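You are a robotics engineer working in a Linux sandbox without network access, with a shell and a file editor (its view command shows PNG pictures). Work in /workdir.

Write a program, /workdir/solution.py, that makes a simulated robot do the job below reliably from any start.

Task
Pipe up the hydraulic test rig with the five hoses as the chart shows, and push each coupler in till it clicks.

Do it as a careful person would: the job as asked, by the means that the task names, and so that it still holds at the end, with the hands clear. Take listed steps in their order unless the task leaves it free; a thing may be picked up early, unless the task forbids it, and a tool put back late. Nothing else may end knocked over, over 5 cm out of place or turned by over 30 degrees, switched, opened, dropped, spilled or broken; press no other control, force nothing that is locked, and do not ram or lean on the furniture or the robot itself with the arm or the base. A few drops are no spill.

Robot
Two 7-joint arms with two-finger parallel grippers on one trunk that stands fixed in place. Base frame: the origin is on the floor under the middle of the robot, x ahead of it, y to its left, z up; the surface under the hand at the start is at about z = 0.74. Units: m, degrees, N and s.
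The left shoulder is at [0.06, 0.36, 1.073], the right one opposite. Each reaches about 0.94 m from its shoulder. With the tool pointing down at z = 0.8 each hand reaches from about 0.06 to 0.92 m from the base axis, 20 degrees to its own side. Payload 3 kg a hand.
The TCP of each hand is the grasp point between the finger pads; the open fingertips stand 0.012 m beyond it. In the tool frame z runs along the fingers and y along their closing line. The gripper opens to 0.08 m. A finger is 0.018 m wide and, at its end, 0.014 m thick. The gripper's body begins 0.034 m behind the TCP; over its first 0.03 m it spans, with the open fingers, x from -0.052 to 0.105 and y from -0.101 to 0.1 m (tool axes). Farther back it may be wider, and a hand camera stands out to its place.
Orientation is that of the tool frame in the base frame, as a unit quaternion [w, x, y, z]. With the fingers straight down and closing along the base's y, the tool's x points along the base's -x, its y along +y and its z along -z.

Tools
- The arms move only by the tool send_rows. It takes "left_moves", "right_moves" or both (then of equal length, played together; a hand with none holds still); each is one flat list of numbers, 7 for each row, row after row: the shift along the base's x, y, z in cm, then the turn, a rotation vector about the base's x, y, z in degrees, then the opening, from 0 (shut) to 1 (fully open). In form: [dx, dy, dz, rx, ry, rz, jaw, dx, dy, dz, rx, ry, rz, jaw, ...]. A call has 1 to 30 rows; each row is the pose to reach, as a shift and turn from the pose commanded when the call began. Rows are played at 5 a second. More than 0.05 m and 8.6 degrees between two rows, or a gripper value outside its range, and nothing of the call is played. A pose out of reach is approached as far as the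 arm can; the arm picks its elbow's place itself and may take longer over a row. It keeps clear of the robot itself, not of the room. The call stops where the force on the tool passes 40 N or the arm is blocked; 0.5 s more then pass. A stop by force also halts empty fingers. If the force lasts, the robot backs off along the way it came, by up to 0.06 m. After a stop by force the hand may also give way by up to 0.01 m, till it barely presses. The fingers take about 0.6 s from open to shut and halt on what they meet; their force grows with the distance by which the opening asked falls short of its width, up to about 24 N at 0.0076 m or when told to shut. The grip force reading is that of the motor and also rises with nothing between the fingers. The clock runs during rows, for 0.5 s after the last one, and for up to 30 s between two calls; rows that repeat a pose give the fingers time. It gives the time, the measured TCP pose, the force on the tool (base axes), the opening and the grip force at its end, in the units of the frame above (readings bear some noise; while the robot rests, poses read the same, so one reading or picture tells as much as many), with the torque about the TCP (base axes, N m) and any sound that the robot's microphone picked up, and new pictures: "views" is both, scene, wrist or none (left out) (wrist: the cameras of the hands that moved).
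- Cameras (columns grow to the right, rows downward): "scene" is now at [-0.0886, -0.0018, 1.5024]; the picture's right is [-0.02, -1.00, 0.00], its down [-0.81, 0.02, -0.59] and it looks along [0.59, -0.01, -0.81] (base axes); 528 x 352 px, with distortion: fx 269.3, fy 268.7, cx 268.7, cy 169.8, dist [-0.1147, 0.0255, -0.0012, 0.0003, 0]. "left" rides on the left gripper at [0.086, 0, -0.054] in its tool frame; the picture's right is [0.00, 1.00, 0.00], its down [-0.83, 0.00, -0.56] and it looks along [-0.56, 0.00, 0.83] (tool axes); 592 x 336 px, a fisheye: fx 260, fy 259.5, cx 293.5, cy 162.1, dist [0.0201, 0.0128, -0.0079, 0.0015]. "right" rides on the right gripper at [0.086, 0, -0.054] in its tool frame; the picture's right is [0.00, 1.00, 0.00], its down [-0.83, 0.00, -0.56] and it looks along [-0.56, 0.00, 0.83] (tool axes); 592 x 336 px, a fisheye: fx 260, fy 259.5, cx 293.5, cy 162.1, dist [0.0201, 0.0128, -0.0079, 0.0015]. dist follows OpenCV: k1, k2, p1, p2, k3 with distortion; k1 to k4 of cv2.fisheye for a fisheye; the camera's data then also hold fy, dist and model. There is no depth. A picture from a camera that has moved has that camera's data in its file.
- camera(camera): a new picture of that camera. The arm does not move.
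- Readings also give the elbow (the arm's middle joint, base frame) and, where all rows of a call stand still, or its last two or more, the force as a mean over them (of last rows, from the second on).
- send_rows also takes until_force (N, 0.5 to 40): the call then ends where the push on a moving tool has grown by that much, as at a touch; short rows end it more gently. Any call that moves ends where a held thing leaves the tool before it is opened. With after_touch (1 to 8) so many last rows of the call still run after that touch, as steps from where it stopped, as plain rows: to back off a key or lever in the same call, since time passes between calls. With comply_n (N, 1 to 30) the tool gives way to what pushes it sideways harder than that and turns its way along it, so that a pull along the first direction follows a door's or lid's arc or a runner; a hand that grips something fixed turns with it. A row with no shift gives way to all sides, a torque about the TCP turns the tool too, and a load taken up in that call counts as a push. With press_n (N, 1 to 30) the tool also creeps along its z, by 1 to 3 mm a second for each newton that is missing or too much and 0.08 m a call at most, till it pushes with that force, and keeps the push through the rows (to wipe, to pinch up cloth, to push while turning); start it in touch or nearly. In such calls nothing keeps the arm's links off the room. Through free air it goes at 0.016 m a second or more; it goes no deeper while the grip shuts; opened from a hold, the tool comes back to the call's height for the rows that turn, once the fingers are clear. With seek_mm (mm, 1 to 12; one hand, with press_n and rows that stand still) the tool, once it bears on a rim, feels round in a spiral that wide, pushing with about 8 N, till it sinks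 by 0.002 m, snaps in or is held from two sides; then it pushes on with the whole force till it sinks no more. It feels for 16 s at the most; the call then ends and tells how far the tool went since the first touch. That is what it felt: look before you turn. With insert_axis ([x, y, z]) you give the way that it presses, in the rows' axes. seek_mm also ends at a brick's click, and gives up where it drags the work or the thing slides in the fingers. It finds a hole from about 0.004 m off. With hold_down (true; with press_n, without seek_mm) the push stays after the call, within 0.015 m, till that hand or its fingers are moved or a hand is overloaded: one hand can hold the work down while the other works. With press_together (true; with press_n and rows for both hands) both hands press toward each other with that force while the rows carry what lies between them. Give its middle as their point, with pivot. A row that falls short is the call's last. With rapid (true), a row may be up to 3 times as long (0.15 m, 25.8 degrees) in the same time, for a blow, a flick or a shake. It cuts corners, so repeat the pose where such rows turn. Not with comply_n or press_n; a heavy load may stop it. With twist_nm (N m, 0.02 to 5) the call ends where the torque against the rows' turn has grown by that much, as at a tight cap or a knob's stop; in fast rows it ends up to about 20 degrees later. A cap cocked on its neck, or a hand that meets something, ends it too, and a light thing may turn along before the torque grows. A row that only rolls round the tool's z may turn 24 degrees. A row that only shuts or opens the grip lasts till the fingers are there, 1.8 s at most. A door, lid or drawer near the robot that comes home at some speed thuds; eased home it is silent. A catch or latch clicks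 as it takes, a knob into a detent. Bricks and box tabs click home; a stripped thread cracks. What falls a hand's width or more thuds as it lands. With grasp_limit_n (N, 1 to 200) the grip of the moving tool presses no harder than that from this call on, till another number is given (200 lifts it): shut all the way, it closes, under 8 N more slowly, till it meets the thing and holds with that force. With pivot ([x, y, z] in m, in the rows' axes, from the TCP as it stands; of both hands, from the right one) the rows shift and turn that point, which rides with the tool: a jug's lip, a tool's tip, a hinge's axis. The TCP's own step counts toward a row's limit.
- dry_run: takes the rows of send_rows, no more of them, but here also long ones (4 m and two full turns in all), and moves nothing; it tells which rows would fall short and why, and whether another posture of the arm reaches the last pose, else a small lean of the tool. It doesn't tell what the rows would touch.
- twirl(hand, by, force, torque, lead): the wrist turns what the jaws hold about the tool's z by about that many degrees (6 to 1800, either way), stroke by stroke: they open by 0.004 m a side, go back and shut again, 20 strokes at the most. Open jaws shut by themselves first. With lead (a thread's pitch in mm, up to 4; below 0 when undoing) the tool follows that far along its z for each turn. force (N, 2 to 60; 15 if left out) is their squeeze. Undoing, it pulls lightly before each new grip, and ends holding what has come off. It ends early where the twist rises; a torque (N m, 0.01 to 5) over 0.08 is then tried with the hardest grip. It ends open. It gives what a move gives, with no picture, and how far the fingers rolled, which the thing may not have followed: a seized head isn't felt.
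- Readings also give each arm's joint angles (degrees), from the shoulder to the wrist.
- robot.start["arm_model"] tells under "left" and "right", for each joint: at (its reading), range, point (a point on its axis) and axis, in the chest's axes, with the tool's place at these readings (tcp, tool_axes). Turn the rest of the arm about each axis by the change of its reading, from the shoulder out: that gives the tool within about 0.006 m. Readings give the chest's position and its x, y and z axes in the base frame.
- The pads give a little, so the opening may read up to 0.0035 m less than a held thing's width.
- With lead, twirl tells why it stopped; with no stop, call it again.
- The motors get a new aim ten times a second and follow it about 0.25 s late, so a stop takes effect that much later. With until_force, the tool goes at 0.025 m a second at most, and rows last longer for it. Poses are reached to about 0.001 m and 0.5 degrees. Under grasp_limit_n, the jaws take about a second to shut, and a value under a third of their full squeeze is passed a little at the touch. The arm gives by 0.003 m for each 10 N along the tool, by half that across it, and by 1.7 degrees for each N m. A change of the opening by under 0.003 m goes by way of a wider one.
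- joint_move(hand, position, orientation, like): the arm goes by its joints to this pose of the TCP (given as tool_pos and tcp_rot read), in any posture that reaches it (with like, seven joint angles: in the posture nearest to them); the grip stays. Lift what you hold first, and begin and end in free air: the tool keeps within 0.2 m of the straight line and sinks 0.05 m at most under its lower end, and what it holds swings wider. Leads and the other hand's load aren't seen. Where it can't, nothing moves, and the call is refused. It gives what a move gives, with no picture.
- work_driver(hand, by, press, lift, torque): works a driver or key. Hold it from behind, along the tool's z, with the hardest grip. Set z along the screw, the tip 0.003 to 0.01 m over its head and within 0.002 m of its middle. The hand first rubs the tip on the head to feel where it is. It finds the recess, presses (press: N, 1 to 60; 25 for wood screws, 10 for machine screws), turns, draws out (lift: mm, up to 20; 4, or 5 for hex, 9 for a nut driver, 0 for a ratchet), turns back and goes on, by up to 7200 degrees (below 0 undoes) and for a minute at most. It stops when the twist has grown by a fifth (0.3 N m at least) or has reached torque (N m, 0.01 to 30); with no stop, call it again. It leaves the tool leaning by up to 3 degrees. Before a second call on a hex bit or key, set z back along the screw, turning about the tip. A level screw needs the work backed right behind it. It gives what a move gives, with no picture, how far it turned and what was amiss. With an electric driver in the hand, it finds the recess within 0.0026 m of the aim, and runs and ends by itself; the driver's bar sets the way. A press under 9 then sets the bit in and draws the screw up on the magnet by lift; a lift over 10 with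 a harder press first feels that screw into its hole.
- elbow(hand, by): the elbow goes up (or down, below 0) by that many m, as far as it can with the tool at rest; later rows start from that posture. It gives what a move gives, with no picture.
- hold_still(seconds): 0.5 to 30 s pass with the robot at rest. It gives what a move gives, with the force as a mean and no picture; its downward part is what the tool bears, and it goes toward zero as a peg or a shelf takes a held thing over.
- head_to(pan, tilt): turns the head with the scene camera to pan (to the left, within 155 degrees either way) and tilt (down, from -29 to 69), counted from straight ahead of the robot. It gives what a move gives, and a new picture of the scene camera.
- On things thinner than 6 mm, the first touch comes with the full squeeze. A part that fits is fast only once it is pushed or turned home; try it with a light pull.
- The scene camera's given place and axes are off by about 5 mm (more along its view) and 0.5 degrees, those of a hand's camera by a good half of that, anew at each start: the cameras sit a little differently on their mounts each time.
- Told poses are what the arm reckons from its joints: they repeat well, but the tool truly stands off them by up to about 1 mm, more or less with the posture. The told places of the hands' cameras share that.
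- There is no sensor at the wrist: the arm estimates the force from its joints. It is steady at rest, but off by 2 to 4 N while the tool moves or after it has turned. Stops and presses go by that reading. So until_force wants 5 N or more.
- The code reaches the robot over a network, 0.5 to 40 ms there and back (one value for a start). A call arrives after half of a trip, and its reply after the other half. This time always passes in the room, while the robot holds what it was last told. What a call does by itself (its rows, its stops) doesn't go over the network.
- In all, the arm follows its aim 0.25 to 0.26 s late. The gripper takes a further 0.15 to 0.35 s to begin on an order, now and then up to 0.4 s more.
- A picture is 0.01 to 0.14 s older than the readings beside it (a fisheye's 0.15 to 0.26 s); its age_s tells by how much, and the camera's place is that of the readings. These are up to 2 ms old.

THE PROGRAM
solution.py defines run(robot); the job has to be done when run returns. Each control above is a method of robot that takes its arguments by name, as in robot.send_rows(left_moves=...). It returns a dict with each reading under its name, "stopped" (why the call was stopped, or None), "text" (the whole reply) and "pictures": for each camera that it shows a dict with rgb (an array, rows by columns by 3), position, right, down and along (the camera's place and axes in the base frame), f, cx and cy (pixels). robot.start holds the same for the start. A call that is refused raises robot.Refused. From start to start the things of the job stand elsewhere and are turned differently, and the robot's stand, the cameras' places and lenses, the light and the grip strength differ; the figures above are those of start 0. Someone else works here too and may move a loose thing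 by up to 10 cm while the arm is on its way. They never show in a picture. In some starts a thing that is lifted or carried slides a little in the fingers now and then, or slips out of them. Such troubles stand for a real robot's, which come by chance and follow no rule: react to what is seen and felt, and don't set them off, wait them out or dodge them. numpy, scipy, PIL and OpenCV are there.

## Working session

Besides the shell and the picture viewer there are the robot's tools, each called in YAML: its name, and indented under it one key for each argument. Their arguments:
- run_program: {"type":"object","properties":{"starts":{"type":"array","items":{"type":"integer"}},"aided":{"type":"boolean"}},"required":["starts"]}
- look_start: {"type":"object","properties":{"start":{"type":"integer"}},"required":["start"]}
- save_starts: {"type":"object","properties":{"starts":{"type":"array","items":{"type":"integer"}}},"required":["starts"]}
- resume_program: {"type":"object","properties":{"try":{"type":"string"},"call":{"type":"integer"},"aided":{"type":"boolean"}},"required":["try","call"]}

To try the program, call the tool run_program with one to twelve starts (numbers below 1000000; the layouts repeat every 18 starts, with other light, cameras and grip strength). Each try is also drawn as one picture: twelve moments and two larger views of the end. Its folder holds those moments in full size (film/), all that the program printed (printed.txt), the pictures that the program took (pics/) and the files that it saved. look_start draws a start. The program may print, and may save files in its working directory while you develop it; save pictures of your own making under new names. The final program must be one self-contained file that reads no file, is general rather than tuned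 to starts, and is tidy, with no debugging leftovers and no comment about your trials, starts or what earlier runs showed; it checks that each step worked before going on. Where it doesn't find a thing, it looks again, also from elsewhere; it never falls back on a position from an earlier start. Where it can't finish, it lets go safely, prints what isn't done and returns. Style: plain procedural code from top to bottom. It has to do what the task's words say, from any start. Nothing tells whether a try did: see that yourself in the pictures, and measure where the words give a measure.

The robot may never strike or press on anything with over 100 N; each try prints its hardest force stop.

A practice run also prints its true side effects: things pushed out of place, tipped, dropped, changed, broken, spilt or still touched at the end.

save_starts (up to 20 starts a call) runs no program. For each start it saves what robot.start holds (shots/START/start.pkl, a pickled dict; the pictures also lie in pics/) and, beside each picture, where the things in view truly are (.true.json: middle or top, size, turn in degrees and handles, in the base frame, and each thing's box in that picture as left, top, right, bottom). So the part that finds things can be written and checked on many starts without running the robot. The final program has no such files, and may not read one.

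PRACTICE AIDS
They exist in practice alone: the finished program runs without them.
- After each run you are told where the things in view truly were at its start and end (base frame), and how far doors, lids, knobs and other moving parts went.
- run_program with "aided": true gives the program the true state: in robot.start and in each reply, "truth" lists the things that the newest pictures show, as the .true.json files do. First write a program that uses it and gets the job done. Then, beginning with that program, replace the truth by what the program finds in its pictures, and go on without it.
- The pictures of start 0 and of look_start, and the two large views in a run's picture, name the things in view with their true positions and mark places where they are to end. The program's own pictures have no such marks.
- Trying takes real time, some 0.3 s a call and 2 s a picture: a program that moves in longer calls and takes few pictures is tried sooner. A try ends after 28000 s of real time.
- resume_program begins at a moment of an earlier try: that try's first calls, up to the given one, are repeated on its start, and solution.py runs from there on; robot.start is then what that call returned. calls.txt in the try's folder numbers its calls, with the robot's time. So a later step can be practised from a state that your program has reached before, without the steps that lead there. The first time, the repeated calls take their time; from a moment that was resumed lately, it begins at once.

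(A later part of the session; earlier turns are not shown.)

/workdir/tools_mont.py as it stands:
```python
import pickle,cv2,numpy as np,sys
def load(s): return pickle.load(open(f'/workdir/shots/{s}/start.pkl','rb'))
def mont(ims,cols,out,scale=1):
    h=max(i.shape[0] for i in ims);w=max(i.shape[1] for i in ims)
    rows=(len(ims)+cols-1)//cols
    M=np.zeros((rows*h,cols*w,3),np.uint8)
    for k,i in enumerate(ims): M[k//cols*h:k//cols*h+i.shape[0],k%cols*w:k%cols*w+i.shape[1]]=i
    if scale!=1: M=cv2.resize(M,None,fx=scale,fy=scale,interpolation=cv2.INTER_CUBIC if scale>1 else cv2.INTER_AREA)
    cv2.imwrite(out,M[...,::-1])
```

```bash
cd /workdir && cat src/40_arms.py src/50_plans.py
```

```text
# ---------------------------------------------------------------- the arms' kinematics

def joint_frames(hand, q):
    """For a batch of joint angles: the TCP, the tool's axes and each joint's point and axis."""
    model = world["arm_model"][hand]
    spin, shift = np.tile(np.eye(3), (len(q), 1, 1)), np.tile(world["chest"], (len(q), 1))
    points, axes = [], []
    for k, (point, axis) in enumerate(zip(np.array(model["point"]), unit(model["axis"]))):
        points.append(spin @ point + shift)
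        axes.append(spin @ axis)
        angle = np.radians(q[:, k] - model["at"][k])[:, None, None]
        cross = np.array([[0, -axis[2], axis[1]], [axis[2], 0, -axis[0]], [-axis[1], axis[0], 0]])
        spin = spin @ (np.eye(3) + np.sin(angle) * cross + (1 - np.cos(angle)) * (cross @ cross))
        shift = points[-1] - spin @ point
    return (spin @ np.array(model["tcp"]) + shift, spin @ np.array(model["tool_axes"]).T,
            np.stack(points, 1), np.stack(axes, 1))


def joints_toward(hand, q, p, R, rounds):
    """Least joint motion toward a pose, as the robot moves; gives the joints and what is left over."""
    for _ in range(rounds):
        tcp, tool, points, axes = joint_frames(hand, q)
        jacobian = np.concatenate([np.cross(axes, tcp[:, None] - points), axes], 2)
        error = np.c_[p - tcp, 0.5 * np.cross(tool, R, axis=-2).sum(-1)]
        square = jacobian.transpose(0, 2, 1) @ jacobian + 1e-4 * np.eye(6)
        step = np.degrees(jacobian @ np.linalg.solve(square, error[..., None]))[..., 0]
        q = q + step * np.minimum(1, 25 / (np.abs(step).max(1, keepdims=True) + 1e-9))
        left_over = norm(error * [1, 1, 1, 0.2, 0.2, 0.2])
        if left_over.max() < 0.02 / rounds:
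            break
    return q, left_over


def arm_balls(hand, q):
    """Balls that cover the arm from the elbow to the fingers: their middles and radii."""
    tcp, tool, points, axes = joint_frames(hand, q)
    inward = -1 if hand == "left" else 1
    elbow, wrist, back = points[:, 3], points[:, 5], -tool[:, :, 2]
    up_arm = -axes[:, 4] * inward
    balls = [(elbow + 0.06 * axes[:, 3], 0.068), (elbow - 0.06 * axes[:, 3], 0.068), (wrist + 0.28 * up_arm, 0.065),
             (wrist + 0.14 * up_arm + 0.04 * inward * axes[:, 5], 0.08), (wrist, 0.062),
             (wrist + 0.08 * inward * axes[:, 5], 0.058), (tcp + 0.24 * back, 0.06), (tcp + 0.14 * back, 0.075),
             (tcp + 0.07 * back + 0.07 * tool[:, :, 1], 0.045), (tcp + 0.07 * back - 0.07 * tool[:, :, 1], 0.045),
             (tcp + 0.06 * back + 0.09 * tool[:, :, 0], 0.025), (tcp + 0.06 * back, 0.056), (tcp + 0.01 * back, 0.03)]
    return np.stack([middle for middle, _ in balls], 1), np.array([radius for _, radius in balls])


def hand_gap(p, R, opening=None, plugged=()):
    """The hand's least distance from the rig, the chart and plugged couplers; with an opening, the fingers count too."""
    boxes = list(HAND_BOXES)
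    if opening is not None:
        boxes.append((-0.009, 0.009, -opening / 2 - 0.014, opening / 2 + 0.014, -0.035, FINGERTIP))
    points = np.concatenate([np.stack(np.meshgrid(*[np.linspace(lo, hi, 2 + int((hi - lo) / 0.012)) for lo, hi in
                                                    np.reshape(box, (3, 2))]), -1).reshape(-1, 3) for box in boxes])
    couplers = np.reshape([(-0.036, 0.0, y - 0.008, y + 0.008, 0.0, z + 0.007) for _, y, z in PORTS[list(plugged)]], (-1, 6))
    return float(gap_to_boxes(to_rig(p + points @ R.T), np.r_[RIG_BOXES, BACK_BOXES, couplers]).min())


def posture_room(hand, q):
    """How far postures stay from the joints' ends and the wall, in degrees; 2 mm count as one."""
    ends = np.array(world["arm_model"][hand]["range"])
    room = np.minimum(q - ends[:, 0], ends[:, 1] - q).min(1)
    middles, radii = arm_balls(hand, q)
    wall = (to_rig(middles)[..., 1] - radii).min(1) - BENCH_RIGHT
    return np.minimum.reduce([room, q[:, 3] - 35, 4 + wall / 0.002])


def postures_for(hand, p, R):
    """Joint angles that reach a pose, with the elbow in various places."""
    inward = -1 if hand == "left" else 1
    swing = inward * yaw_of(p - world["chest"] - world["arm_model"][hand]["point"][0])
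    spin = wrap(swing - inward * yaw_of(-R[:, 0]) + 45) - 45
    seeds = [[swing + lean, 15, -lean, 125, wrist, 30, spin + lap - wrist] for lap in (-360, 0, 360)
             for lean in (-40, -20, 0, 20, 40, 60) for wrist in (-80, -40, 0, 40, 80)
             if -240 < spin + lap - wrist < 150]
    q, left_over = joints_toward(hand, np.array(seeds, float), p, R, 12)
    return q[(left_over < 0.002) & (posture_room(hand, q) > 4)]


def poses_along(path, step, step_deg):
    """The poses after the first of a path, in steps no longer than given."""
    poses = []
    for (p0, R0), (p1, R1) in zip(path, path[1:]):
        spin = Rot.from_matrix(R1 @ R0.T).as_rotvec()
        count = max(1, int(np.ceil(max(norm(p1 - p0) / step, np.degrees(norm(spin)) / step_deg))))
        parts = np.arange(1, count + 1)[:, None] / count
        poses += zip(p0 + parts * (p1 - p0), Rot.from_rotvec(parts * spin).as_matrix() @ R0)
    return poses


def rehearse(hand, q, path):
    """Where postures end that follow a path, and at what cost; infinite if they cannot."""
    first, q, room, travel = q, q.copy(), np.full(len(q), 90.0), np.zeros(len(q))
    for p, R in poses_along(path, 0.04, 15):
        going = room > 4
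        if not going.any():
            break
        moved, left_over = joints_toward(hand, q[going], p, R, 4)
        room[going] = np.minimum(room[going], np.where(left_over < 0.015, posture_room(hand, moved), -1))
        stride = np.abs(moved - q[going]).max(1)
        travel[going] += stride + 10 * np.maximum(stride - 30, 0)
        q[going] = moved
    cost = (np.maximum(20 - room, 0) / 10) ** 2 + travel / 400 + np.abs(np.c_[first, q][:, [2, 4, 9, 11]]).sum(1) / 400
    return q, np.where(room > 4, cost, np.inf)


def best_posture(hand, path):
    """The posture at a path's start that follows it most easily, and its cost."""
    postures = postures_for(hand, *path[0])
    if len(postures) == 0:
        return None, np.inf
    costs = rehearse(hand, postures, path)[1]
    return postures[costs.argmin()], float(costs.min())


# ---------------------------------------------------------------- moving and looking

def take_readings(reply):
    for hand in HANDS:
        if hand + "_tool_pos" in reply:
            w, x, y, z = reply[hand + "_tcp_rot"]
            world[hand].update(p=np.array(reply[hand + "_tool_pos"], float), R=Rot.from_quat([x, y, z, w]).as_matrix(),
                               q=np.array(reply[hand + "_joint angles"], float), width=reply[hand + "_grip_width"],
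                               force=np.array(reply[hand + "_force"], float))
    return reply


def move(hand, path=(), opening=None, speed=0.2, hold=0, **options):
    """Plays a path of (position, axes) poses; gives the last reply."""
    arm = world[hand]
    if opening is not None:
        arm.update(opening=opening, holds=False)
    poses = poses_along([arm["aim"]] + list(path), speed / 5, 8.0)
    poses += [poses[-1] if poses else arm["aim"]] * hold
    while True:
        batch, poses = poses[:22], poses[22:]
        p0, R0 = arm["aim"]
        rows = [np.r_[100 * (p - p0), Rot.from_matrix(R @ R0.T).as_rotvec(degrees=True), arm["opening"] / 0.08]
                for p, R in batch]
        reply = take_readings(world["robot"].send_rows(**{hand + "_moves": np.ravel(rows).tolist()}, **options))
        if not reply["stopped"] and norm(arm["p"] - batch[-1][0]) > 0.012:
            reply = dict(reply, stopped="it fell short")
        if not reply["stopped"]:
            arm["aim"] = batch[-1]
        elif touched(reply):
            line = poses_along([arm["aim"]] + batch, 0.0002, 1.0)
            arm["aim"] = min(line, key=lambda pose: norm(pose[0] - arm["p"]))
        else:
            arm["aim"] = (arm["p"], arm["R"])
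        if reply["stopped"] or not poses:
            return reply


def touched(reply):
    return "as much as was asked" in (reply["stopped"] or "")


def glide(hand, path, **options):
    """A move that is meant to meet nothing."""
    reply = move(hand, path, **options)
    if reply["stopped"]:
        raise Failed(f"the {hand} hand was stopped: {reply['stopped']}")


def shifted(hand, shift):
    p, R = world[hand]["aim"]
    return [(p + shift, R)]


def swing(hand, p, R, q=None, direct=False):
    """Goes by the joints through free air to a pose, in the posture q; from higher up if the rig is near."""
    arm = world[hand]
    if q is None:
        q, _ = best_posture(hand, [(p, R), (p, R)])
    if q is None:
        raise Failed(f"the {hand} arm does not reach {p.round(2)}")
    if np.abs(q - arm["q"]).max() < 8 and norm(arm["p"] - p) < 0.003 and np.abs(arm["R"] - R).max() < 0.02:
        return
    passed = zip(*joint_frames(hand, np.linspace(arm["q"], q, 16)[1:-1])[:2])
    if not direct and any(hand_gap(*pose, 0.04) < 0.025 or pose[0][2] < TABLE_Z + 0.09 for pose in passed):
        ends = np.array(world["arm_model"][hand]["range"])
        high = np.clip(joints_toward(hand, q[None], p + 0.13 * Z, R, 6)[0], ends[:, 0] + 8, ends[:, 1] - 8)
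        swing(hand, *[part[0] for part in joint_frames(hand, high)[:2]], high[0], direct=True)
    x, y, z, w = Rot.from_matrix(R).as_quat()
    try:
        reply = take_readings(world["robot"].joint_move(hand=hand, position=p.tolist(), like=q.tolist(),
                                                        orientation=[float(v) for v in (w, x, y, z)]))
    except world["robot"].Refused as refusal:
        raise Failed(f"the {hand} arm has no way there: {refusal}") from None
    arm["aim"] = (arm["p"], arm["R"])
    if reply["stopped"] or norm(arm["p"] - p) > 0.01:
        raise Failed(f"the {hand} arm was stopped: {reply['stopped']}")
    arm["aim"] = (p, R)


def rig_pose(x, y, z, yaw=0.0, tilt=0.0, roll=0.0):
    return from_rig([x, y, z]), tool_axes(world["rig_yaw"] + yaw, tilt, roll)


def look(hand, tag=''):
    """A picture of a hand's camera, with its true place and the tool's pose that goes with it."""
    view = as_view(world["robot"].camera(camera=hand)["pictures"][hand])
    tool = view["R"] @ CAMERA_R.T
    view.update(tool_R=tool, tool_p=view["p"] - tool @ CAMERA_P, width=world[hand]["width"])
    dbg_save(tag, remounted(view, world[hand]["mount"]), hand)
    return remounted(view, world[hand]["mount"])


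# ---------------------------------------------------------------- planning

NO_PLAN = dict(cost=np.inf)
DETOUR = 4.0


def cheapest(plans):
    return min(plans, key=lambda plan: plan["cost"], default=NO_PLAN)


def holding(p, yaw, above=0.0, roll=0.0):
    """The tool's pose that holds a sleeve's middle over the point p of the rig's frame."""
    tcp = p + above * Z + turn(Z, yaw) @ turn(X, roll) @ [-GRIP_BACK, 0.0, GRIP_Z - AXIS_Z]
    return rig_pose(*tcp, yaw, TILT, roll)


def lean(port):
    """How far the hand rolls about the coupler at a port, to keep aside of the tipper's barrel."""
    return 36.0 if PORT_NAMES[port] == "TIP" else 0.0


def before_port(port, out, above=0.0):
    """The tool's pose with the sleeve that far from a port."""
    return holding(PORTS[port] - (SLEEVE_END + out) * X, 0.0, above, lean(port))


def hands_for(*points):
    """The hands that may go to all these points while the other one is parked."""
    return [hand for hand in HANDS if all(p[1] > -0.15 if hand == "left" else p[1] < 0.20 for p in points)]


def ends_of(bench, colour):
    return [end for end in bench["ends"] if end["colour"] == colour]


def whole_line(end):
    """Points 5 mm apart from the front of an end's sleeve back along its hose."""
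    return np.r_[end["p"] + np.arange(0.01, -0.016, -0.005)[:, None] * heading(end["yaw"]), end["trail"]]


def in_loops(points, colours):
    """Which points lie in or close by the loops that these hoses make once they are plugged in."""
    inside = np.zeros(len(points), bool)
    for sides in [PORTS[world["chart"][colour], 1] for colour in colours]:
        inside |= (points[:, 0] > -0.14) & (points[:, 1] > sides.min() - 0.027) & (points[:, 1] < sides.max() + 0.027)
    return inside


def begun():
    return [colour for colour in COLOURS if ports_of(colour, True)]


def other_hoses(bench, colour):
    """A search tree of the places that the other hoses cover, without the brass and shadows of this one's couplers."""
    found = [np.full((3, 2), 9.0)]
    for k, other in enumerate(COLOURS):
        points = bench["corner"] + np.argwhere(bench["cover"][::2, ::2, k] > (0.6 if other == "black" else 0.4)) / 500
        for end in ends_of(bench, colour):
            local = (points - end["p"][:2]) @ turn(Z, end["yaw"])[:2, :2]
            points = points[(np.abs(local) > [0.026, dict(yellow=0.008, black=0.014).get(other, 0.0)]).any(1)]
        if other != colour:
            found += [points] + [np.repeat(whole_line(end)[:, :2], 3, 0) for end in ends_of(bench, other)]
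    return cKDTree(np.concatenate(found))


def room_at(others, points):
    """How far points are from the other hoses; stray specks do not count."""
    return others.query(np.asarray(points)[..., :2], 3)[0][..., -1]


def grip_room(others, p, yaw):
    """The free room round the open fingers at a coupler; below zero where the hand cannot go."""
    if hand_gap(*holding(p, yaw), GAPE, world["plugged"]) < 0.006 or p[0] < BENCH_FRONT + 0.008:
        return -1.0
    return float(room_at(others, p + patch(range(-14, 7, 4), range(-27, 28, 3)) @ turn(Z, yaw).T).min())


def crowding(others, p, yaw):
    """From 0, where a coupler could be gripped with room to spare, to 1, where it could not."""
    return float(np.clip(1 - grip_room(others, p, yaw) / 0.035, 0, 1)) ** 2


def landings(others, colour, first, second, creep):
    """Where a hose's free end may lie while the first is in its port: (cost, place, yaw), best first.

    The bent hose works it farther from the rig by up to creep.
    """
    def place(depth):
        aside = np.sqrt((LENGTHS[colour] - 0.08) ** 2 - (depth - 0.07) ** 2) * np.sign(first - second)
        return np.array([-depth, PORTS[first, 1] + aside, AXIS_Z]), yaw_of([0.11 - depth, aside])

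    depths = np.arange(0.16, 0.25, 0.02)
    crowds = np.array([crowding(others, *place(depth)) for depth in depths])
    found = [(12 * crowds[(depths >= depth) & (depths < depth + creep)].mean() + 15 * abs(depth - 0.165), *place(depth))
             for depth in depths[:4]]
    return sorted(found, key=lambda landing: landing[0])


def resting_places(others, colour, coming_from):
    """Where to lay down a coupler whose hose comes from that side: (cost, place, yaw), best first."""
    if ports_of(colour, True):
        return landings(others, colour, *ports_of(colour, True), *ports_of(colour, False), 0.03)
    found, home = [], PORTS[world["chart"][colour], 1].mean()
    for depth, side in itertools.product((0.16, 0.185, 0.21), np.arange(-0.38, 0.39, 0.04)):
        p, yaw = np.array([-depth, side, AXIS_Z]), 70.0 if side > coming_from else -70.0
        found.append((8 * crowding(others, p, yaw) + 10 * (depth - 0.16) + 6 * abs(side - home)
                      + 15 * max(0.0, 0.8 * LENGTHS[colour] - abs(side - coming_from)), p, yaw))
    return sorted(found, key=lambda place: place[0])


def way_up(p, yaw):
    """From a grip on the bench up, and far enough from the rig to turn the hand."""
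    return [holding(p, yaw), holding(p, yaw, OVER), holding(np.minimum(p, [-0.125, 9, 9]), yaw, OVER)]


def way_in(port):
    return [before_port(port, 0.095, 0.05), before_port(port, 0.05)]


def plan_second(end, first, port):
    """The cheapest way to take a lying end to its hose's second port, turned so that it makes a plain loop."""
    p, yaw = end["p"], end["yaw"]
    natural = 120 * np.sign(first - port)
    between = np.array([min(p[0] / 2 - 0.05, -0.125), (p[1] + PORTS[port, 1]) / 2, AXIS_Z])
    way = [holding(p, yaw, 0.04), holding(between, (natural + wrap(yaw - natural)) / 2, 0.09, lean(port) / 2)] + way_in(port)
    plans = []
    for hand in hands_for(p, PORTS[port]):
        q, cost = best_posture(hand, way_up(p, yaw)[:2] + way + [before_port(port, -0.005)])
        plans.append(dict(step=connect, cost=cost, hand=hand, q=q, end=end, way=way, port=port, far=p))
    return cheapest(plans)


def plan_first(end, others):
    """The cheapest way to plug in an end of a loose hose, trailing its other end to where it can be gripped."""
    colour, best = end["colour"], NO_PLAN
    high = LENGTHS[colour] - 0.07
    rise = way_up(end["p"], end["yaw"]) + [holding(np.array([-0.125, end["p"][1], AXIS_Z]), 0.0, high)] * end["under"]
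    for first, second in itertools.permutations(world["chart"][colour]):
        for cost, p, yaw in landings(others, colour, first, second, 0.07)[:3]:
            if not hands_for(end["p"], PORTS[first]) or cost + 1 >= best["cost"]:
                break
            cost += 2 * plan_second(dict(p=p, yaw=yaw + 15 * np.sign(yaw)), first, second)["cost"]
            for trailed in (0.15, 0.10):
                top = p + 0.065 * X + trailed * np.sign(yaw) * Y
                low = np.array([top[0], (top[1] + 2 * PORTS[first, 1]) / 3, AXIS_Z])
                way = rise + [holding(top, 0.0, high, lean(first) / 2), holding(low, 0.0, 0.12, lean(first))] + way_in(first)
                for hand in hands_for(end["p"], PORTS[first], top) if cost + 20 * (0.18 - trailed) < best["cost"] else ():
                    q, effort = best_posture(hand, way + [before_port(first, -0.005)])
                    best = cheapest([best, dict(step=connect, cost=cost + effort + 20 * (0.15 - trailed), hand=hand, q=q,
                                                end=end, way=way[1:], port=first, far=p)])
    return best


def plan_connect(end, others):
    done, free = ports_of(end["colour"], True), ports_of(end["colour"], False)
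    room = grip_room(others, end["p"], end["yaw"])
    if room < 0.003 or end["score"] == 0:
        return NO_PLAN
    plan = plan_second(end, *done, *free) if done else plan_first(end, others)
    return dict(plan, cost=plan["cost"] + 2 * max(0.0, 1 - room / 0.012))


def plan_relay(end, others):
    """Grips an end that cannot be plugged from where it lies, or the hose behind it, and lays it elsewhere."""
    colour, line = end["colour"], whole_line(end)
    grips = []
    for k in [2] * (end["score"] > 0) + list(range(9, min(len(line) - 2, 26 if ports_of(colour, True) else 40), 2)):
        for askew in (0, 180) if k == 2 else (0, 180, -30, 30, 150, -150):
            yaw = wrap(yaw_of(line[k - 2] - line[k + 2]) + askew)
            room = grip_room(others, line[k], yaw) if abs(yaw) < 145 else 0.0
            if room > 0.003:
                grips.append((0.15 * k + abs(yaw) / 200 + (askew % 180 > 0) + 0.01 / room, k, yaw, askew))
    places, usable = resting_places(others, colour, line[-1, 1]), {}
    for grip_cost, k, yaw, askew in sorted(grips)[:10]:
        for hand in [hand for hand in hands_for(line[k]) if best_posture(hand, way_up(line[k], yaw))[1] < np.inf]:
            for cost, goal, goal_yaw in [place for place in places if hand in hands_for(place[1])][:3]:
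                spot = goal - min(0.005 * (k - 2), 0.1) * heading(goal_yaw)
                way = way_up(line[k], yaw) + [holding(spot, goal_yaw + askew, above) for above in (0.08, 0.015)]
                q, effort = best_posture(hand, way)
                if effort < np.inf and tuple(goal) not in usable:
                    usable[tuple(goal)] = plan_connect(dict(end, p=goal, yaw=goal_yaw, score=1, under=False), others)["cost"]
                if effort < np.inf and usable[tuple(goal)] < np.inf and hand in hands_for(spot):
                    return dict(step=relay, cost=grip_cost + cost + effort + usable[tuple(goal)] / 2, hand=hand, q=q, end=end,
                                way=way[1:], grip=(line[k], yaw), far=line[-1])
    return NO_PLAN


def plan_rake(end, others):
    """Draws an end that lies close to the rig away from it with shut fingers: from behind, or pressing on its hose."""
    rakes, line = [], whole_line(end)
    for k, pressing in itertools.product(range(2, min(len(line) - 2, 33), 2), (False, True)):
        behind, along = 0.005 * (k - 2), unit(line[k + 2] - line[k - 2])
        if end["p"][0] < -0.145 or abs(along[0]) > 0.75 or (pressing and behind < 0.04) or in_loops(line[k:k + 1], begun())[0]:
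            continue
        edge = at_height(line[k], 0.0) + X * (-0.004 if pressing else (0.013 if behind < 0.03 else 0.009) + 0.016 * abs(along[0]))
        starts = [(edge - tool_axes(0, tilt) @ [0.009, 0.0, FINGERTIP], tilt) for tilt in (15, 22, 28)]
        starts = [(tcp, tilt) for tcp, tilt in starts if hand_gap(*rig_pose(*tcp, tilt=tilt), 0.0, world["plugged"]) > 0.003]
        for (tcp, tilt), depth in itertools.product(starts[:1], (0.12, 0.145, 0.17, 0.2)):
            aside = np.sign(along[1]) * max(0.0, 0.05 - behind) * (tcp[0] < -0.02)
            goal = np.array([-depth, tcp[1] + aside, tcp[2]])
            room = room_at(others, np.linspace(tcp, goal - 0.01 * X, 30))
            swept = np.maximum.accumulate(room < 0.014).mean() * (depth + tcp[0])
            lies = np.array([min(end["p"][0], 0.9 * max(0.0, behind - 0.03) - depth - 0.017), end["p"][1] + aside, AXIS_Z])
            crowd = crowding(others, lies, -np.sign(along[1]) * np.clip(140 - 1150 * behind, 35, 120))
            cost = 30 * abs(behind - 0.04) + 1.5 * pressing + tilt / 20 + 4 * (room[0] < 0.02) + 40 * swept + 6 * crowd
            if depth + tcp[0] > 0.03:
                rakes.append((cost + 20 * abs(depth - 0.16), tcp, goal, tilt, pressing))
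    for cost, tcp, goal, tilt, pressing in sorted(rakes, key=lambda option: option[0])[:16]:
        way = [rig_pose(*p, tilt=tilt) for p in (tcp + 0.17 * Z - 0.02 * X, tcp + 0.11 * Z, tcp + 0.012 * Z, goal)]
        if min(hand_gap(*pose, 0.0, world["plugged"]) for pose in poses_along(way, 0.015, 8)) > 0.003:
            for hand in sorted(hands_for(tcp, goal), key=lambda hand: (hand == "left") != (tcp[1] > 0)):
                q, effort = best_posture(hand, way + [rig_pose(*goal + 0.15 * Z, tilt=TILT)])
                if effort < np.inf:
                    return dict(step=rake, cost=cost + effort + 1, hand=hand, q=q, end=end, way=way, pressing=pressing)
    return NO_PLAN


def lies_under(bench, end, colours):
    """Whether a hose of one of these colours crosses over this end's hose."""
    cover = on_map(bench, end["trail"][2:-4])
    over = cover[:, [COLOURS.index(colour) for colour in colours if colour != end["colour"]]]
    return bool(((cover[:, COLOURS.index(end["colour"])] < 0.25) & (over > 0.5).any(1)).any())


def hindrance(bench, colour):
    """A cost for starting on a hose that lies under a loose one, or whose loop will cover a loose one."""
    loose = [other for other in COLOURS if other != colour and other not in begun()]
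    cost = 3.0 * any(lies_under(bench, end, loose) for end in ends_of(bench, colour))
    for lines in [[whole_line(end)[6:12] for end in ends_of(bench, other)] for other in loose]:
        now, then = [sum(in_loops(line, colours).any() for line in lines) for colours in (begun(), begun() + [colour])]
        cost += 2.0 * (then - now) + 10.0 * (then == len(lines) > now)
    return cost


def plan_hose(bench, colour, planners):
    """The cheapest of these planners' steps for one hose; one that was tried in the same place costs more."""
    plans, others = [], other_hoses(bench, colour)
    for planner, end in itertools.product(planners, ends_of(bench, colour)):
        plan = planner(dict(end, under=lies_under(bench, end, COLOURS)), others)
        if plan["cost"] < np.inf:
            repeats = sum(step == plan["step"].__name__ and norm(p - end["p"]) < 0.03 for step, p in world["tried"][colour])
            extra = -10.0 if colour in begun() else 0.0 if planner is plan_rake else hindrance(bench, colour)
            plans.append(dict(plan, cost=plan["cost"] + extra + 4 * repeats ** 2 + DETOUR * (planner is not plan_connect)))
            dbg('  option', colour, plan['step'].__name__, plan['end']['p'][:2].round(3), plan['end']['yaw'], plan['hand'], plan.get('port'), 'cost %.1f' % plans[-1]['cost'])
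    return cheapest(plans)


def plan_next(bench):
    """The best next step: a begun hose comes first, and plugging in before laying a hose ready."""
    best, loose = NO_PLAN, [colour for colour in COLOURS if colour not in begun()]
    for colours, planners, good_enough in ((begun(), [plan_connect], -4), (begun(), [plan_relay, plan_rake], 2),
                                           (loose, [plan_connect], DETOUR + 3), (loose, [plan_relay, plan_rake], 0)):
        best = cheapest([best] + [plan_hose(bench, colour, planners) for colour in colours])
        if best["cost"] < good_enough:
            break
    return best
```

```bash
cd /workdir && cat src/60_steps.py; cat build.sh; cat dev/dbg.py; cat dev/syn.py; cat dev/ed.py
```

```text
# ---------------------------------------------------------------- the steps of the job

def touch_down(hand, depth):
    """Lowers the hand till it touches, slowly where the bench should be, by depth below; gives the TCP's height."""
    way = [shifted(hand, -down * Z)[0] for down in np.arange(depth - 0.003, depth + 0.006, 0.0008)]
    if not move(hand, way, speed=0.012, until_force=6)["stopped"]:
        raise Failed("the fingers did not meet the bench")
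    dbg('touch', round(to_rig(world[hand]["p"])[2], 4))
    return to_rig(world[hand]["p"])[2]


def close_look(hand, end):
    """Follows a lying coupler with the hand's camera till the hand stands right over it; gives its place and yaw."""
    colour, p, yaw = end["colour"], end["p"], end["yaw"]
    for _ in range(3):
        glide(hand, [holding(p, yaw, 0.045)], hold=1)
        view = look(hand, 'close_' + colour)
        middle, axes, match = fit_coupler(view, colour, from_rig(p), turn(Z, world["rig_yaw"] + yaw), [10, 10, 0.2, 8, 3, 20])
        before = p, yaw
        p, yaw = at_height(to_rig(middle), AXIS_Z), yaw_of(axes[:, 0]) - world["rig_yaw"]
        if match < 1.2:
            around = bench_map(view, *(before[0][:2, None] + np.arange(-0.075, 0.075, 0.001)))
            near = [other for other in find_ends(around) if other["colour"] == colour]
            p, yaw = (near[0]["p"], near[0]["yaw"]) if near else (p + X, yaw)
        if norm(p - end["p"]) > 0.035 or abs(wrap(yaw - end["yaw"])) > 30 or hand_gap(*holding(p, yaw), GAPE, world["plugged"]) < 0.002:
            break
        if match >= 1.2 and norm(p - before[0]) < 0.009 and abs(wrap(yaw - before[1])) < 17:
            return p, yaw
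    raise Failed(f"the {colour} coupler does not lie where it did")


def pick_up(plan, others):
    """Grips a coupler's sleeve, or the hose at the plan's grip; gives how far ahead of the TCP that is held."""
    hand, end, grip = plan["hand"], plan["end"], plan.get("grip")
    arm, (p, yaw) = world[hand], grip or (end["p"], end["yaw"])
    swing(hand, *holding(p, yaw, OVER), rehearse(hand, plan["q"][None], way_up(p, yaw)[:2])[0][0])
    arm["opening"] = GAPE + np.clip(grip_room(others, p, yaw) - 0.007, 0, 0.008)
    if grip is None:
        p, yaw = close_look(hand, end)
    glide(hand, [holding(p, yaw, 0.028), holding(p, yaw, 0.016)], speed=0.1)
    if touch_down(hand, 0.016) > GRIP_Z + 0.002:
        raise Failed("the fingers came down on something")
    glide(hand, shifted(hand, 0.0005 * Z), opening=0.0, hold=3)
    if not (0.0105 < arm["width"] < 0.0152 if grip is None else 0.001 < arm["width"] < 0.0152):
        glide(hand, [], opening=GAPE, hold=3)
        raise Failed(f"the fingers missed the {end['colour']} hose")
    arm["holds"] = True
    return (from_rig(p) - arm["p"]) @ heading(world["rig_yaw"] + yaw)


def lay_down(hand):
    """Lowers what the hand holds onto the bench, lets go and rises."""
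    move(hand, shifted(hand, (GRIP_Z + 0.003 - to_rig(world[hand]["p"])[2]) * Z), speed=0.025, until_force=7)
    glide(hand, [], opening=GAPE, hold=3)
    glide(hand, shifted(hand, 0.03 * Z), speed=0.06)
    glide(hand, shifted(hand, 0.10 * Z))


def line_up(hand, colour, port, ahead):
    """Looks at the held coupler and its port; gives the tool's pose with the tip just at the port's mouth."""
    glide(hand, [before_port(port, 0.05)], speed=0.1, hold=1)
    view = look(hand, 'held_' + colour)
    p, R, match = fit_held(view, colour, ahead)
    ring = find_ring(view, from_rig(PORTS[port]), 0.005)
    dbg('ring', None if ring is None else (1000 * (to_rig(ring) - PORTS[port])).round(1), 'ahead %.4f' % ahead)
    if ring is None:
        ring = from_rig(PORTS[port])
    tool = before_port(port, 0)[1]
    level = view["tool_R"] @ tool_axes(0, TILT).T
    droop = -np.degrees(np.arcsin(R[:, 0] @ level[:, 2]))
    tool = turn(tool[:, 1], np.clip(droop, -3, 4) - droop) @ tool
    mouth = ring - tool @ ((p + TIP_END * R[:, 0] - view["tool_p"]) @ view["tool_R"])
    seated = mouth + (TIP_END - SLEEVE_END) * heading(world["rig_yaw"])
    if match < 0.9 or hand_gap(seated, tool, 0.014) < -0.0005:
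        raise Failed(f"the {colour} coupler has slid in the fingers")
    return mouth, tool


def push(hand, goal, force):
    """Moves the TCP slowly toward goal till the force has grown by so much, and eases off; gives the reply."""
    arm = world[hand]
    reply = move(hand, [(goal, arm["aim"][1])], speed=0.012, until_force=force)
    if not reply["stopped"]:
        move(hand, [(arm["p"], arm["aim"][1])])
    return reply


def plug_in(hand, colour, port, ahead):
    """Feels the held coupler into its port, pushes till it clicks, tries it with a light pull and lets go."""
    arm, inward = world[hand], heading(world["rig_yaw"])
    for lift in (-0.0004, -0.0016, 0.0008, -0.0028, 0.0020):
        mouth, tool = line_up(hand, colour, port, ahead)
        mouth = mouth + lift * np.cross(inward, tool[:, 1])
        glide(hand, [(mouth - 0.009 * inward, tool)], speed=0.1)
        offset = arm["aim"][0] - arm["p"]
        reply = push(hand, mouth + offset + 0.008 * inward, 6)
        if (arm["p"] - mouth) @ inward < 0.0018:
            reply = push(hand, mouth + offset + 0.008 * inward, 6)
        depth = (arm["p"] - mouth) @ inward
        dbg('depth', (1000 * (arm['p'] - mouth)).round(1), 'offset', (1000 * offset).round(1))
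        if depth >= 0.0018:
            break
        ahead -= depth
    else:
        raise Failed(f"the {colour} coupler does not go into {PORT_NAMES[port]}")
    for force, least_depth in ((18, 0.0), (24, 0.007)):
        if "snap" not in reply["text"] and (arm["p"] - mouth) @ inward > least_depth:
            reply = push(hand, arm["p"] + 0.014 * inward, force)
            dbg('pushed', (1000 * (arm['p'] - mouth)).round(1), 'snap' in reply["text"])
    home = arm["p"]
    if "snap" not in reply["text"]:
        raise Failed(f"the {colour} coupler does not click in {PORT_NAMES[port]}")
    held_fast = touched(push(hand, arm["aim"][0] - 0.007 * inward, 7))
    dbg('pull', held_fast, (1000 * (arm['p'] - home)).round(1))
    if not held_fast or (home - arm["p"]) @ inward > 0.0025:
        raise Failed(f"the {colour} coupler does not hold in {PORT_NAMES[port]}")
    world["plugged"].add(port)
    glide(hand, [(arm["p"], tool)], opening=0.022, hold=3)
    glide(hand, shifted(hand, -0.004 * inward - 0.03 * tool[:, 2]), speed=0.06)
    glide(hand, shifted(hand, -0.04 * inward + 0.11 * Z))


def connect(plan, others):
    ahead = pick_up(plan, others)
    glide(plan["hand"], plan["way"], speed=0.15)
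    plug_in(plan["hand"], plan["end"]["colour"], plan["port"], ahead)


def relay(plan, others):
    pick_up(plan, others)
    glide(plan["hand"], plan["way"], speed=0.15)
    lay_down(plan["hand"])


def rake(plan, others):
    hand, way = plan["hand"], plan["way"]
    swing(hand, *way[0], plan["q"])
    glide(hand, way[1:3], opening=0.0, speed=0.12)
    touch_down(hand, 0.012)
    rise = -0.001 if plan["pressing"] else 0.001
    move(hand, shifted(hand, rise * Z) + shifted(hand, at_height(way[3][0] - way[2][0], rise)), speed=0.025, until_force=15)
    upright = world[hand]["p"] + 0.15 * Z, tool_axes(world["rig_yaw"], TILT)
    glide(hand, shifted(hand, 0.004 * heading(world["rig_yaw"]) + 0.004 * Z) + [upright])


def back_out(plan, others):
    """After a step that failed: lays down what the hand still holds and lifts it clear."""
    hand = plan["hand"]
    arm, inward = world[hand], heading(world["rig_yaw"])
    if arm["holds"] and arm["width"] > 0.0015:
        move(hand, shifted(hand, min(0.0, -0.065 - to_rig(arm["p"])[0]) * inward), speed=0.05)
        move(hand, [(at_height(arm["p"], max(arm["p"][2], TABLE_Z + 0.11)) - 0.03 * inward, arm["R"])], speed=0.1)
        ways = [[holding(p, yaw, 0.08), holding(p, yaw, 0.02)]
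                for _, p, yaw in resting_places(others, plan["end"]["colour"], plan["far"][1]) if hand in hands_for(p)]
        for way in ways[:12]:
            if rehearse(hand, arm["q"][None], [arm["aim"]] + way)[1][0] < np.inf:
                move(hand, way, speed=0.12)
                break
        lay_down(hand)
    else:
        move(hand, [(at_height(arm["p"], max(arm["p"][2], TABLE_Z + 0.17)) - 0.01 * inward, arm["R"])], speed=0.12)


def lookout(hand):
    return rig_pose(-0.08, 0.26 if hand == "left" else -0.26, 0.26, tilt=-22)


def parked(hand):
    return rig_pose(-0.10, 0.50 if hand == "left" else -0.45, 0.28, tilt=-10)


def survey():
    for hand in sorted(HANDS, key=lambda hand: abs(to_rig(world[hand]["p"])[1])):
        swing(hand, *lookout(hand))
        if world[hand]["opening"] > 0:
            glide(hand, [], opening=0.0, hold=2)
    bench = map_hoses([look(hand, 'over') for hand in HANDS])
    dbg('ENDS', *['%s(%.0f,%.0f,%.0f)%.1f' % (e['colour'][:3], *1000 * e['p'][:2], e['yaw'], e['score']) for e in bench['ends']])
    return bench


def locate_rig(robot):
    """Finds the rig with the head's camera, then exactly from its ports with the hands' cameras."""
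    p, yaw, score = find_rig(as_view(robot.start["pictures"]["scene"]))
    for pan, tilt in ((0, 52), (0, 40), (25, 50), (-25, 50)):
        if score < 0.68:
            for hand, side in zip(HANDS, (0.36, -0.36)):
                swing(hand, np.array([0.42, side, 1.12]), tool_axes(0), direct=True)
            p, yaw, score = max((p, yaw, score), find_rig(as_view(robot.head_to(pan=pan, tilt=tilt)["pictures"]["scene"])),
                                key=lambda found: found[2])
    dbg('rig', p, yaw, score)
    if score < 0.5:
        raise Failed("the rig is not to be seen")
    world.update(rig_p=p, rig_yaw=yaw)
    for shift in (0.0, 0.03, -0.03):
        views = []
        for hand in HANDS:
            swing(hand, *lookout(hand))
        p, yaw, _ = find_rig(look("left" if shift else "right", 'rig'), np.r_[world["rig_p"][:2], world["rig_yaw"]])
        dbg('rig', p, yaw, _)
        world.update(rig_p=p, rig_yaw=yaw)
        for hand, sides in zip(HANDS, ((0.2, 0.05), (-0.26, -0.08))):
            for side in sides:
                glide(hand, [rig_pose(-0.055, side + shift, 0.125, tilt=TILT)], hold=1)
                views.append(look(hand, 'ports'))
            glide(hand, [lookout(hand)])
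        if fit_ports(views) >= 4 and fit_ports(views) >= 10:
            return
    raise Failed("the rig's ports are not to be seen")


def look_at_chart():
    for hand, side, tilt in (("right", -0.06, 15), ("left", 0.10, 15), ("right", -0.15, 25), ("left", 0.04, 25)):
        glide(hand, [rig_pose(0.02, side, 0.32, tilt=tilt)], hold=1)
        chart = read_chart(look(hand, 'chart'))
        glide(hand, [lookout(hand)])
        if chart:
            return chart
    raise Failed("the chart cannot be read")


def set_up(robot):
    take_readings(robot.start)
    for hand in HANDS:
        arm = world[hand]
        mount = find_mount(as_view(robot.start["pictures"][hand]), arm["width"])
        arm.update(aim=(arm["p"], arm["R"]), opening=0.08, holds=False, mount=np.zeros(6) if mount is None else mount)
    locate_rig(robot)
    world["chart"] = look_at_chart()


def pipe_up():
    for _ in range(45):
        bench = survey()
        plan = plan_next(bench)
        if plan["cost"] == np.inf:
            return
        colour, idle = plan["end"]["colour"], HANDS[plan["hand"] == "left"]
        others = other_hoses(bench, colour)
        world["tried"][colour].append((plan["step"].__name__, plan["end"]["p"]))
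        dbg('PLAN', _n[0] - 1, plan['step'].__name__, plan['hand'], colour, plan['end']['p'][:2].round(3), PORT_NAMES[plan['port']] if 'port' in plan else (plan.get('pressing'), plan.get('grip')), 'far', plan.get('far', X)[:2].round(3), 'cost %.1f' % plan['cost'])
        try:
            swing(idle, *parked(idle))
            plan["step"](plan, others)
        except Failed as failure:
            dbg('FAILED', failure)
            back_out(plan, others)


def run(robot):
    world.update(robot=robot, arm_model=robot.start["arm_model"], chest=np.array(robot.start["chest position"]), left={}, right={},
                 rig_p=np.array([9.0, 0.0, TABLE_Z]), rig_yaw=0.0, plugged=set(), tried={colour: [] for colour in COLOURS})
    try:
        set_up(robot)
        pipe_up()
    except Failed as failure:
        dbg('GAVE UP', failure)
        print("Stopped:", failure)
    missing = [name for port, name in enumerate(PORT_NAMES) if port not in world["plugged"]]
    dbg('RESULT', missing)
    print("Not connected: " + ", ".join(missing) if missing else "All ten couplers are in.")
#!/bin/bash
cd /workdir; cat src/*.py $1 dev/dbg.py > solution.py; python3 -m py_compile solution.py; date


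# ---- development only
import pickle as _pk, time as _time, traceback as _tb
_n = [0]
def dbg(*a):
    with open('log.txt', 'a') as f:
        print('[%.0f c%d]' % (world.get('_t', 0), world.get('_calls', 0)), *a, file=f)
def dbg_save(tag, view, hand, **more):
    _n[0] += 1
    w = {k: v for k, v in world.items() if k not in ('robot', 'views', 'map')}
    _pk.dump(dict(view=dict(view, rgb=view['rgb'].astype(np.uint8)), hand=hand, world=w, **more), open('%03d_%s.pkl' % (_n[0], tag), 'wb'))
    dbg('pic', _n[0], tag, hand)
class Rec:
    def __init__(s, r): s.r = r; s.start = r.start; s.Refused = r.Refused
    def __getattr__(s, name):
        def call(**k):
            r = getattr(s.r, name)(**k)
            world['_t'] = r.get('time_s', world.get('_t', 0)); world['_calls'] = world.get('_calls', 0) + 1
            if 'truth' in r: world['_truth'] = r['truth']
            if name in ('send_rows', 'joint_move'):
                h = k.get('hand') or ('left' if 'left_moves' in k else 'right')
                extra = [l for l in r['text'].split('\n') if not l.startswith(('left_', 'right_', 'chest', 'head p', 'time_s', 'left joints', 'right joints', 'stop'))]
                p = (1000 * to_rig(r[h + '_tool_pos'])).round(1).tolist() if 'rig_p' in world else r[h + '_tool_pos']
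                dbg('   .', name[:5], h[0], p, 'F', r[h + '_force'], 'w', r[h + '_grip_width'], r[h + '_gripper_force'], 'q', *np.round(r[h + '_joint angles']).astype(int).tolist(), ('STOP ' + r['stopped'][:150]) if r['stopped'] else '', *extra)
            return r
        return call
np.set_printoptions(suppress=True, linewidth=200)
_run = run
def run(robot):
    try:
        _run(Rec(robot))
    except Exception:
        dbg('CRASH', _tb.format_exc())

exec(open('/workdir/dev/p3.py').read().split("if __name__")[0])
L=pk('tmp/layouts.pkl')
def synth(s):
    d=load(s)
    world.update(arm_model=d['arm_model'],chest=np.array(d['chest position']),rig_p=L[s]['rig'][0],rig_yaw=L[s]['rig'][1],chart=dict(blue=[0,2],red=[1,3],yellow=[4,7],green=[5,8],black=[6,9]),plugged=set(),tried={c:[] for c in COLOURS})
    cover=np.zeros((5,len(MAP_X),len(MAP_Y)),np.float32); corner=np.array([MAP_X[0],MAP_Y[0]]); ends=[]
    for k,c in enumerate(COLOURS):
        a,b=[at_height(e,AXIS_Z) for e in L[s][c]]
        px=lambda p: tuple(((p[:2]-corner)*1000).astype(int)[::-1].tolist())
        cv2.line(cover[k],px(a),px(b),1,5)
        for p,q in ((a,b),(b,a)):
            cv2.circle(cover[k],px(p),9,1,-1); ends.append(dict(colour=c,p=p,yaw=round(yaw_of(p-q)),score=2))
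    b=dict(cover=cover.transpose(1,2,0),corner=corner)
    b['ends']=[dict(e,trail=follow_hose(b,e)) for e in ends]
    return b
if __name__=='__main__':
  for s in map(int,sys.argv[1:]):
    b=synth(s); t=time.time(); out=[]
    for c in COLOURS:
        p=plan_hose(b,c,[plan_connect]); p=p if p["cost"]<7 else cheapest([p,plan_hose(b,c,[plan_relay,plan_rake])])
        out.append('%s:NONE'%c[:3] if p['cost']==np.inf else '%s:%s %s(%d,%d)%s %.1f'%(c[:3],p['step'].__name__[:4],p['hand'][0],*(p['end']['p'][:2]*1000),PORT_NAMES[p['port']] if 'port' in p else 'H' if ("grip" in p and norm(p["grip"][0]-p["end"]["p"])>.005) or p.get("pressing") else '',p['cost']))
    print(s,' | '.join(out),'%.0fs'%(time.time()-t))
def sub(f,a,b,n=1):
    import glob
    f=glob.glob('/workdir/src/%s*'%f)[0]
    s=open(f).read(); assert s.count(a)==n,(f,a,s.count(a)); open(f,'w').write(s.replace(a,b))
def fun(f,name,text):
    import glob,re
    f=glob.glob('/workdir/src/%s*'%f)[0]
    s=open(f).read(); a=s.index('\ndef %s('%name)+1
    m=re.search(r'\n\n\n(def |# ---|class )',s[a:]); b=a+m.start()+1 if m else len(s)
    open(f,'w').write(s[:a]+text.strip('\n')+'\n'+s[b:] if text else s[:a]+s[b+2:])
```

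```bash
cd /workdir && ls; ls runs 2>/dev/null | tail -20; cat dev/sm.sh dev/lg.sh; cat dev/seq.py; cat dev/lib.py | head -80
```

```text
__pycache__
build.sh
dev
pics
runs
shots
solution.py
src
start0
tmp
tools_mont.py
v.py
vp.py
007_start4
008_start1
008_start11
008_start14
008_start8
009_start1
009_start11
009_start8
010_start1
010_start11
010_start14
010_start8
011_start0
011_start1
011_start11
011_start4
012_start0
012_start1
012_start11
012_start4
#!/bin/bash
# summary of runs
for d in "$@"; do echo "== $d"; grep -E "PLAN|FAILED|GAVE|CRASH|Error|RESULT|40 N \(the readings are from after the stop\); the commanded pose is now the measured one$|NOTE" runs/$d/log.txt | grep -v ' \. ' | sed -E 's/\[ *(-?[0-9.]+) +(-?[0-9.]+) *\]/(\1,\2)/2g; s/PLAN //; s/array//; s/far \(1\.,0\.\) //; s/ hand was stopped: stopped in row/ stop/; s/\(the readings.*//; s/0\././g' | cut -c1-130; done
#!/bin/bash
# compact log filter
sed -E 's/STOP stopped( in row [0-9]+)? \((left|right) hand\): the force on the tool changed by as much as was asked.{0,70}/TOUCH/; s/\(the readings.*//; s/, /,/g; s/ +/ /g; s/ \. send_//' | cut -c1-${1:-170}
import sys; sys.path.insert(0,'/workdir'); exec(open('/workdir/dev/lib.py').read())
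# usage: seq.py rundir [from to [cols]] : top-down colour pictures of all surveys
def top(vs,step=0.002):
    xs=np.arange(0.04,-0.31,-step); ys=np.arange(0.52,-0.58,-step)
    g=np.stack(np.meshgrid(xs,ys,[AXIS_Z],indexing='ij'),-1)[:,:,0]
    P=[sample(cv2.GaussianBlur(v['rgb'],(0,0),0.6),project(v,from_rig(g))) for v in vs]
    P=[p*190/np.median(p[40:120,200:320],(0,1)) for p in P]
    return u8(np.where((ys>0)[None,:,None],P[0],P[1]))
if __name__=='__main__':
    fs=sorted(glob.glob('runs/%s/*over.pkl'%sys.argv[1])); prs=list(zip(fs[::2],fs[1::2]))
    if len(sys.argv)>2: prs=[p for p in prs if int(sys.argv[2])<=int(os.path.basename(p[0])[:3])<=int(sys.argv[3])]
    mont([label(top([shot(a),shot(b)]),os.path.basename(a)[:3],(3,170)) for a,b in prs],3,'tmp/a.png')
import glob,pickle,json,time,sys,os
for _f in sorted(glob.glob('/workdir/src/*.py')): exec(compile(open(_f).read(),_f,'exec'))
from tools_mont import mont,load
def u8(a): return np.ascontiguousarray(np.clip(a,0,255).astype(np.uint8))
def zoom(a,s): return cv2.resize(u8(a),None,fx=s,fy=s,interpolation=cv2.INTER_CUBIC)
def label(a,t,p=(3,14),c=(255,0,255)): cv2.putText(a,str(t),p,0,0.45,c,1,cv2.LINE_AA); return a
def pk(f): return pickle.load(open(f,'rb'))
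np.set_printoptions(suppress=True,linewidth=200)
def dbg(*a):
    if os.environ.get('V'): print(*a)
def dbg_save(*a,**k): pass
def shot(f):
    d=pk(f); world.update(d['world']); d['view']['rgb']=d['view']['rgb'].astype(np.float32); return d['view']
def files(run,pat='*'): return sorted(glob.glob('/workdir/runs/%03d_*/%s.pkl'%(int(run),pat)))
PAL=np.array([(40,80,255),(255,30,30),(240,200,0),(20,170,40),(0,0,0)],float)
def draw_bench(b,s=1):
    c=b['cover']; im=255*(1-c.sum(-1,keepdims=True).clip(0,1))+c@PAL
    im=u8(im[::-1,::-1]); H,W=im.shape[:2]; im=zoom(im,s)
    def px(p): q=(np.array(p[:2])-b['corner'])*1000; return (int((W-.5-q[1])*s),int((H-.5-q[0])*s))
    for e in b.get('ends',[]):
        cv2.arrowedLine(im,px(e['p']),px(e['p']+0.04*heading(e['yaw'])),(255,0,255),1,cv2.LINE_AA); label(im,'%s %.1f'%(e['colour'][:3],e['score']),px(e['p']+[0.014,0.02,0]))
        for t in e.get('trail',[]): cv2.circle(im,px(t),1,(0,255,255),-1)
    return im
def draw_fit(v,p,R,s=3,half=(55,65),txt=''):
    c=project(v,p).astype(int); x0,y0=c[0]-half[0],c[1]-half[1]
    im=np.pad(v['rgb'],((200,200),(200,200),(0,0)))[y0+200:y0+200+2*half[1],x0+200:x0+200+2*half[0]]
    im=zoom(255*(im/255)**0.75,s)
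    for e in coupler_outline((v['p']-p)@R)[0]:
        for q in project(v,p+e@R.T): cv2.circle(im,tuple((((q-[x0,y0]+.5)*s-.5)*16).astype(int).tolist()),12,(255,0,255),-1,cv2.LINE_AA,4)
    return label(im,txt,c=(0,255,255))
def state(run,n):
    fs=[glob.glob('/workdir/runs/%s/%03d_*.pkl'%(run,k))[0] for k in (n,n+1)]
    return map_hoses([shot(f) for f in fs])
def end_of(b,c,i=0): return [e for e in b['ends'] if e['colour']==c][i]
def trace(hand,way):
    q=postures_for(hand,*way[0]); Q=[q]; R=[posture_room(hand,q)]
    if len(q)==0: print('no posture'); return
    for a,b in zip(way,way[1:]):
        r=np.full(len(q),99.)
        for p,Rr in poses_along([a,b],.04,15):
            q,l=joints_toward(hand,q,p,Rr,2); r=np.minimum(r,np.where(l<.02,posture_room(hand,q),-1))
        Q.append(q);R.append(r)
    k=np.min(R,0).argmax()
    for q,r in zip(Q,R): print('     ',q[k].round(),r[k].round())
```

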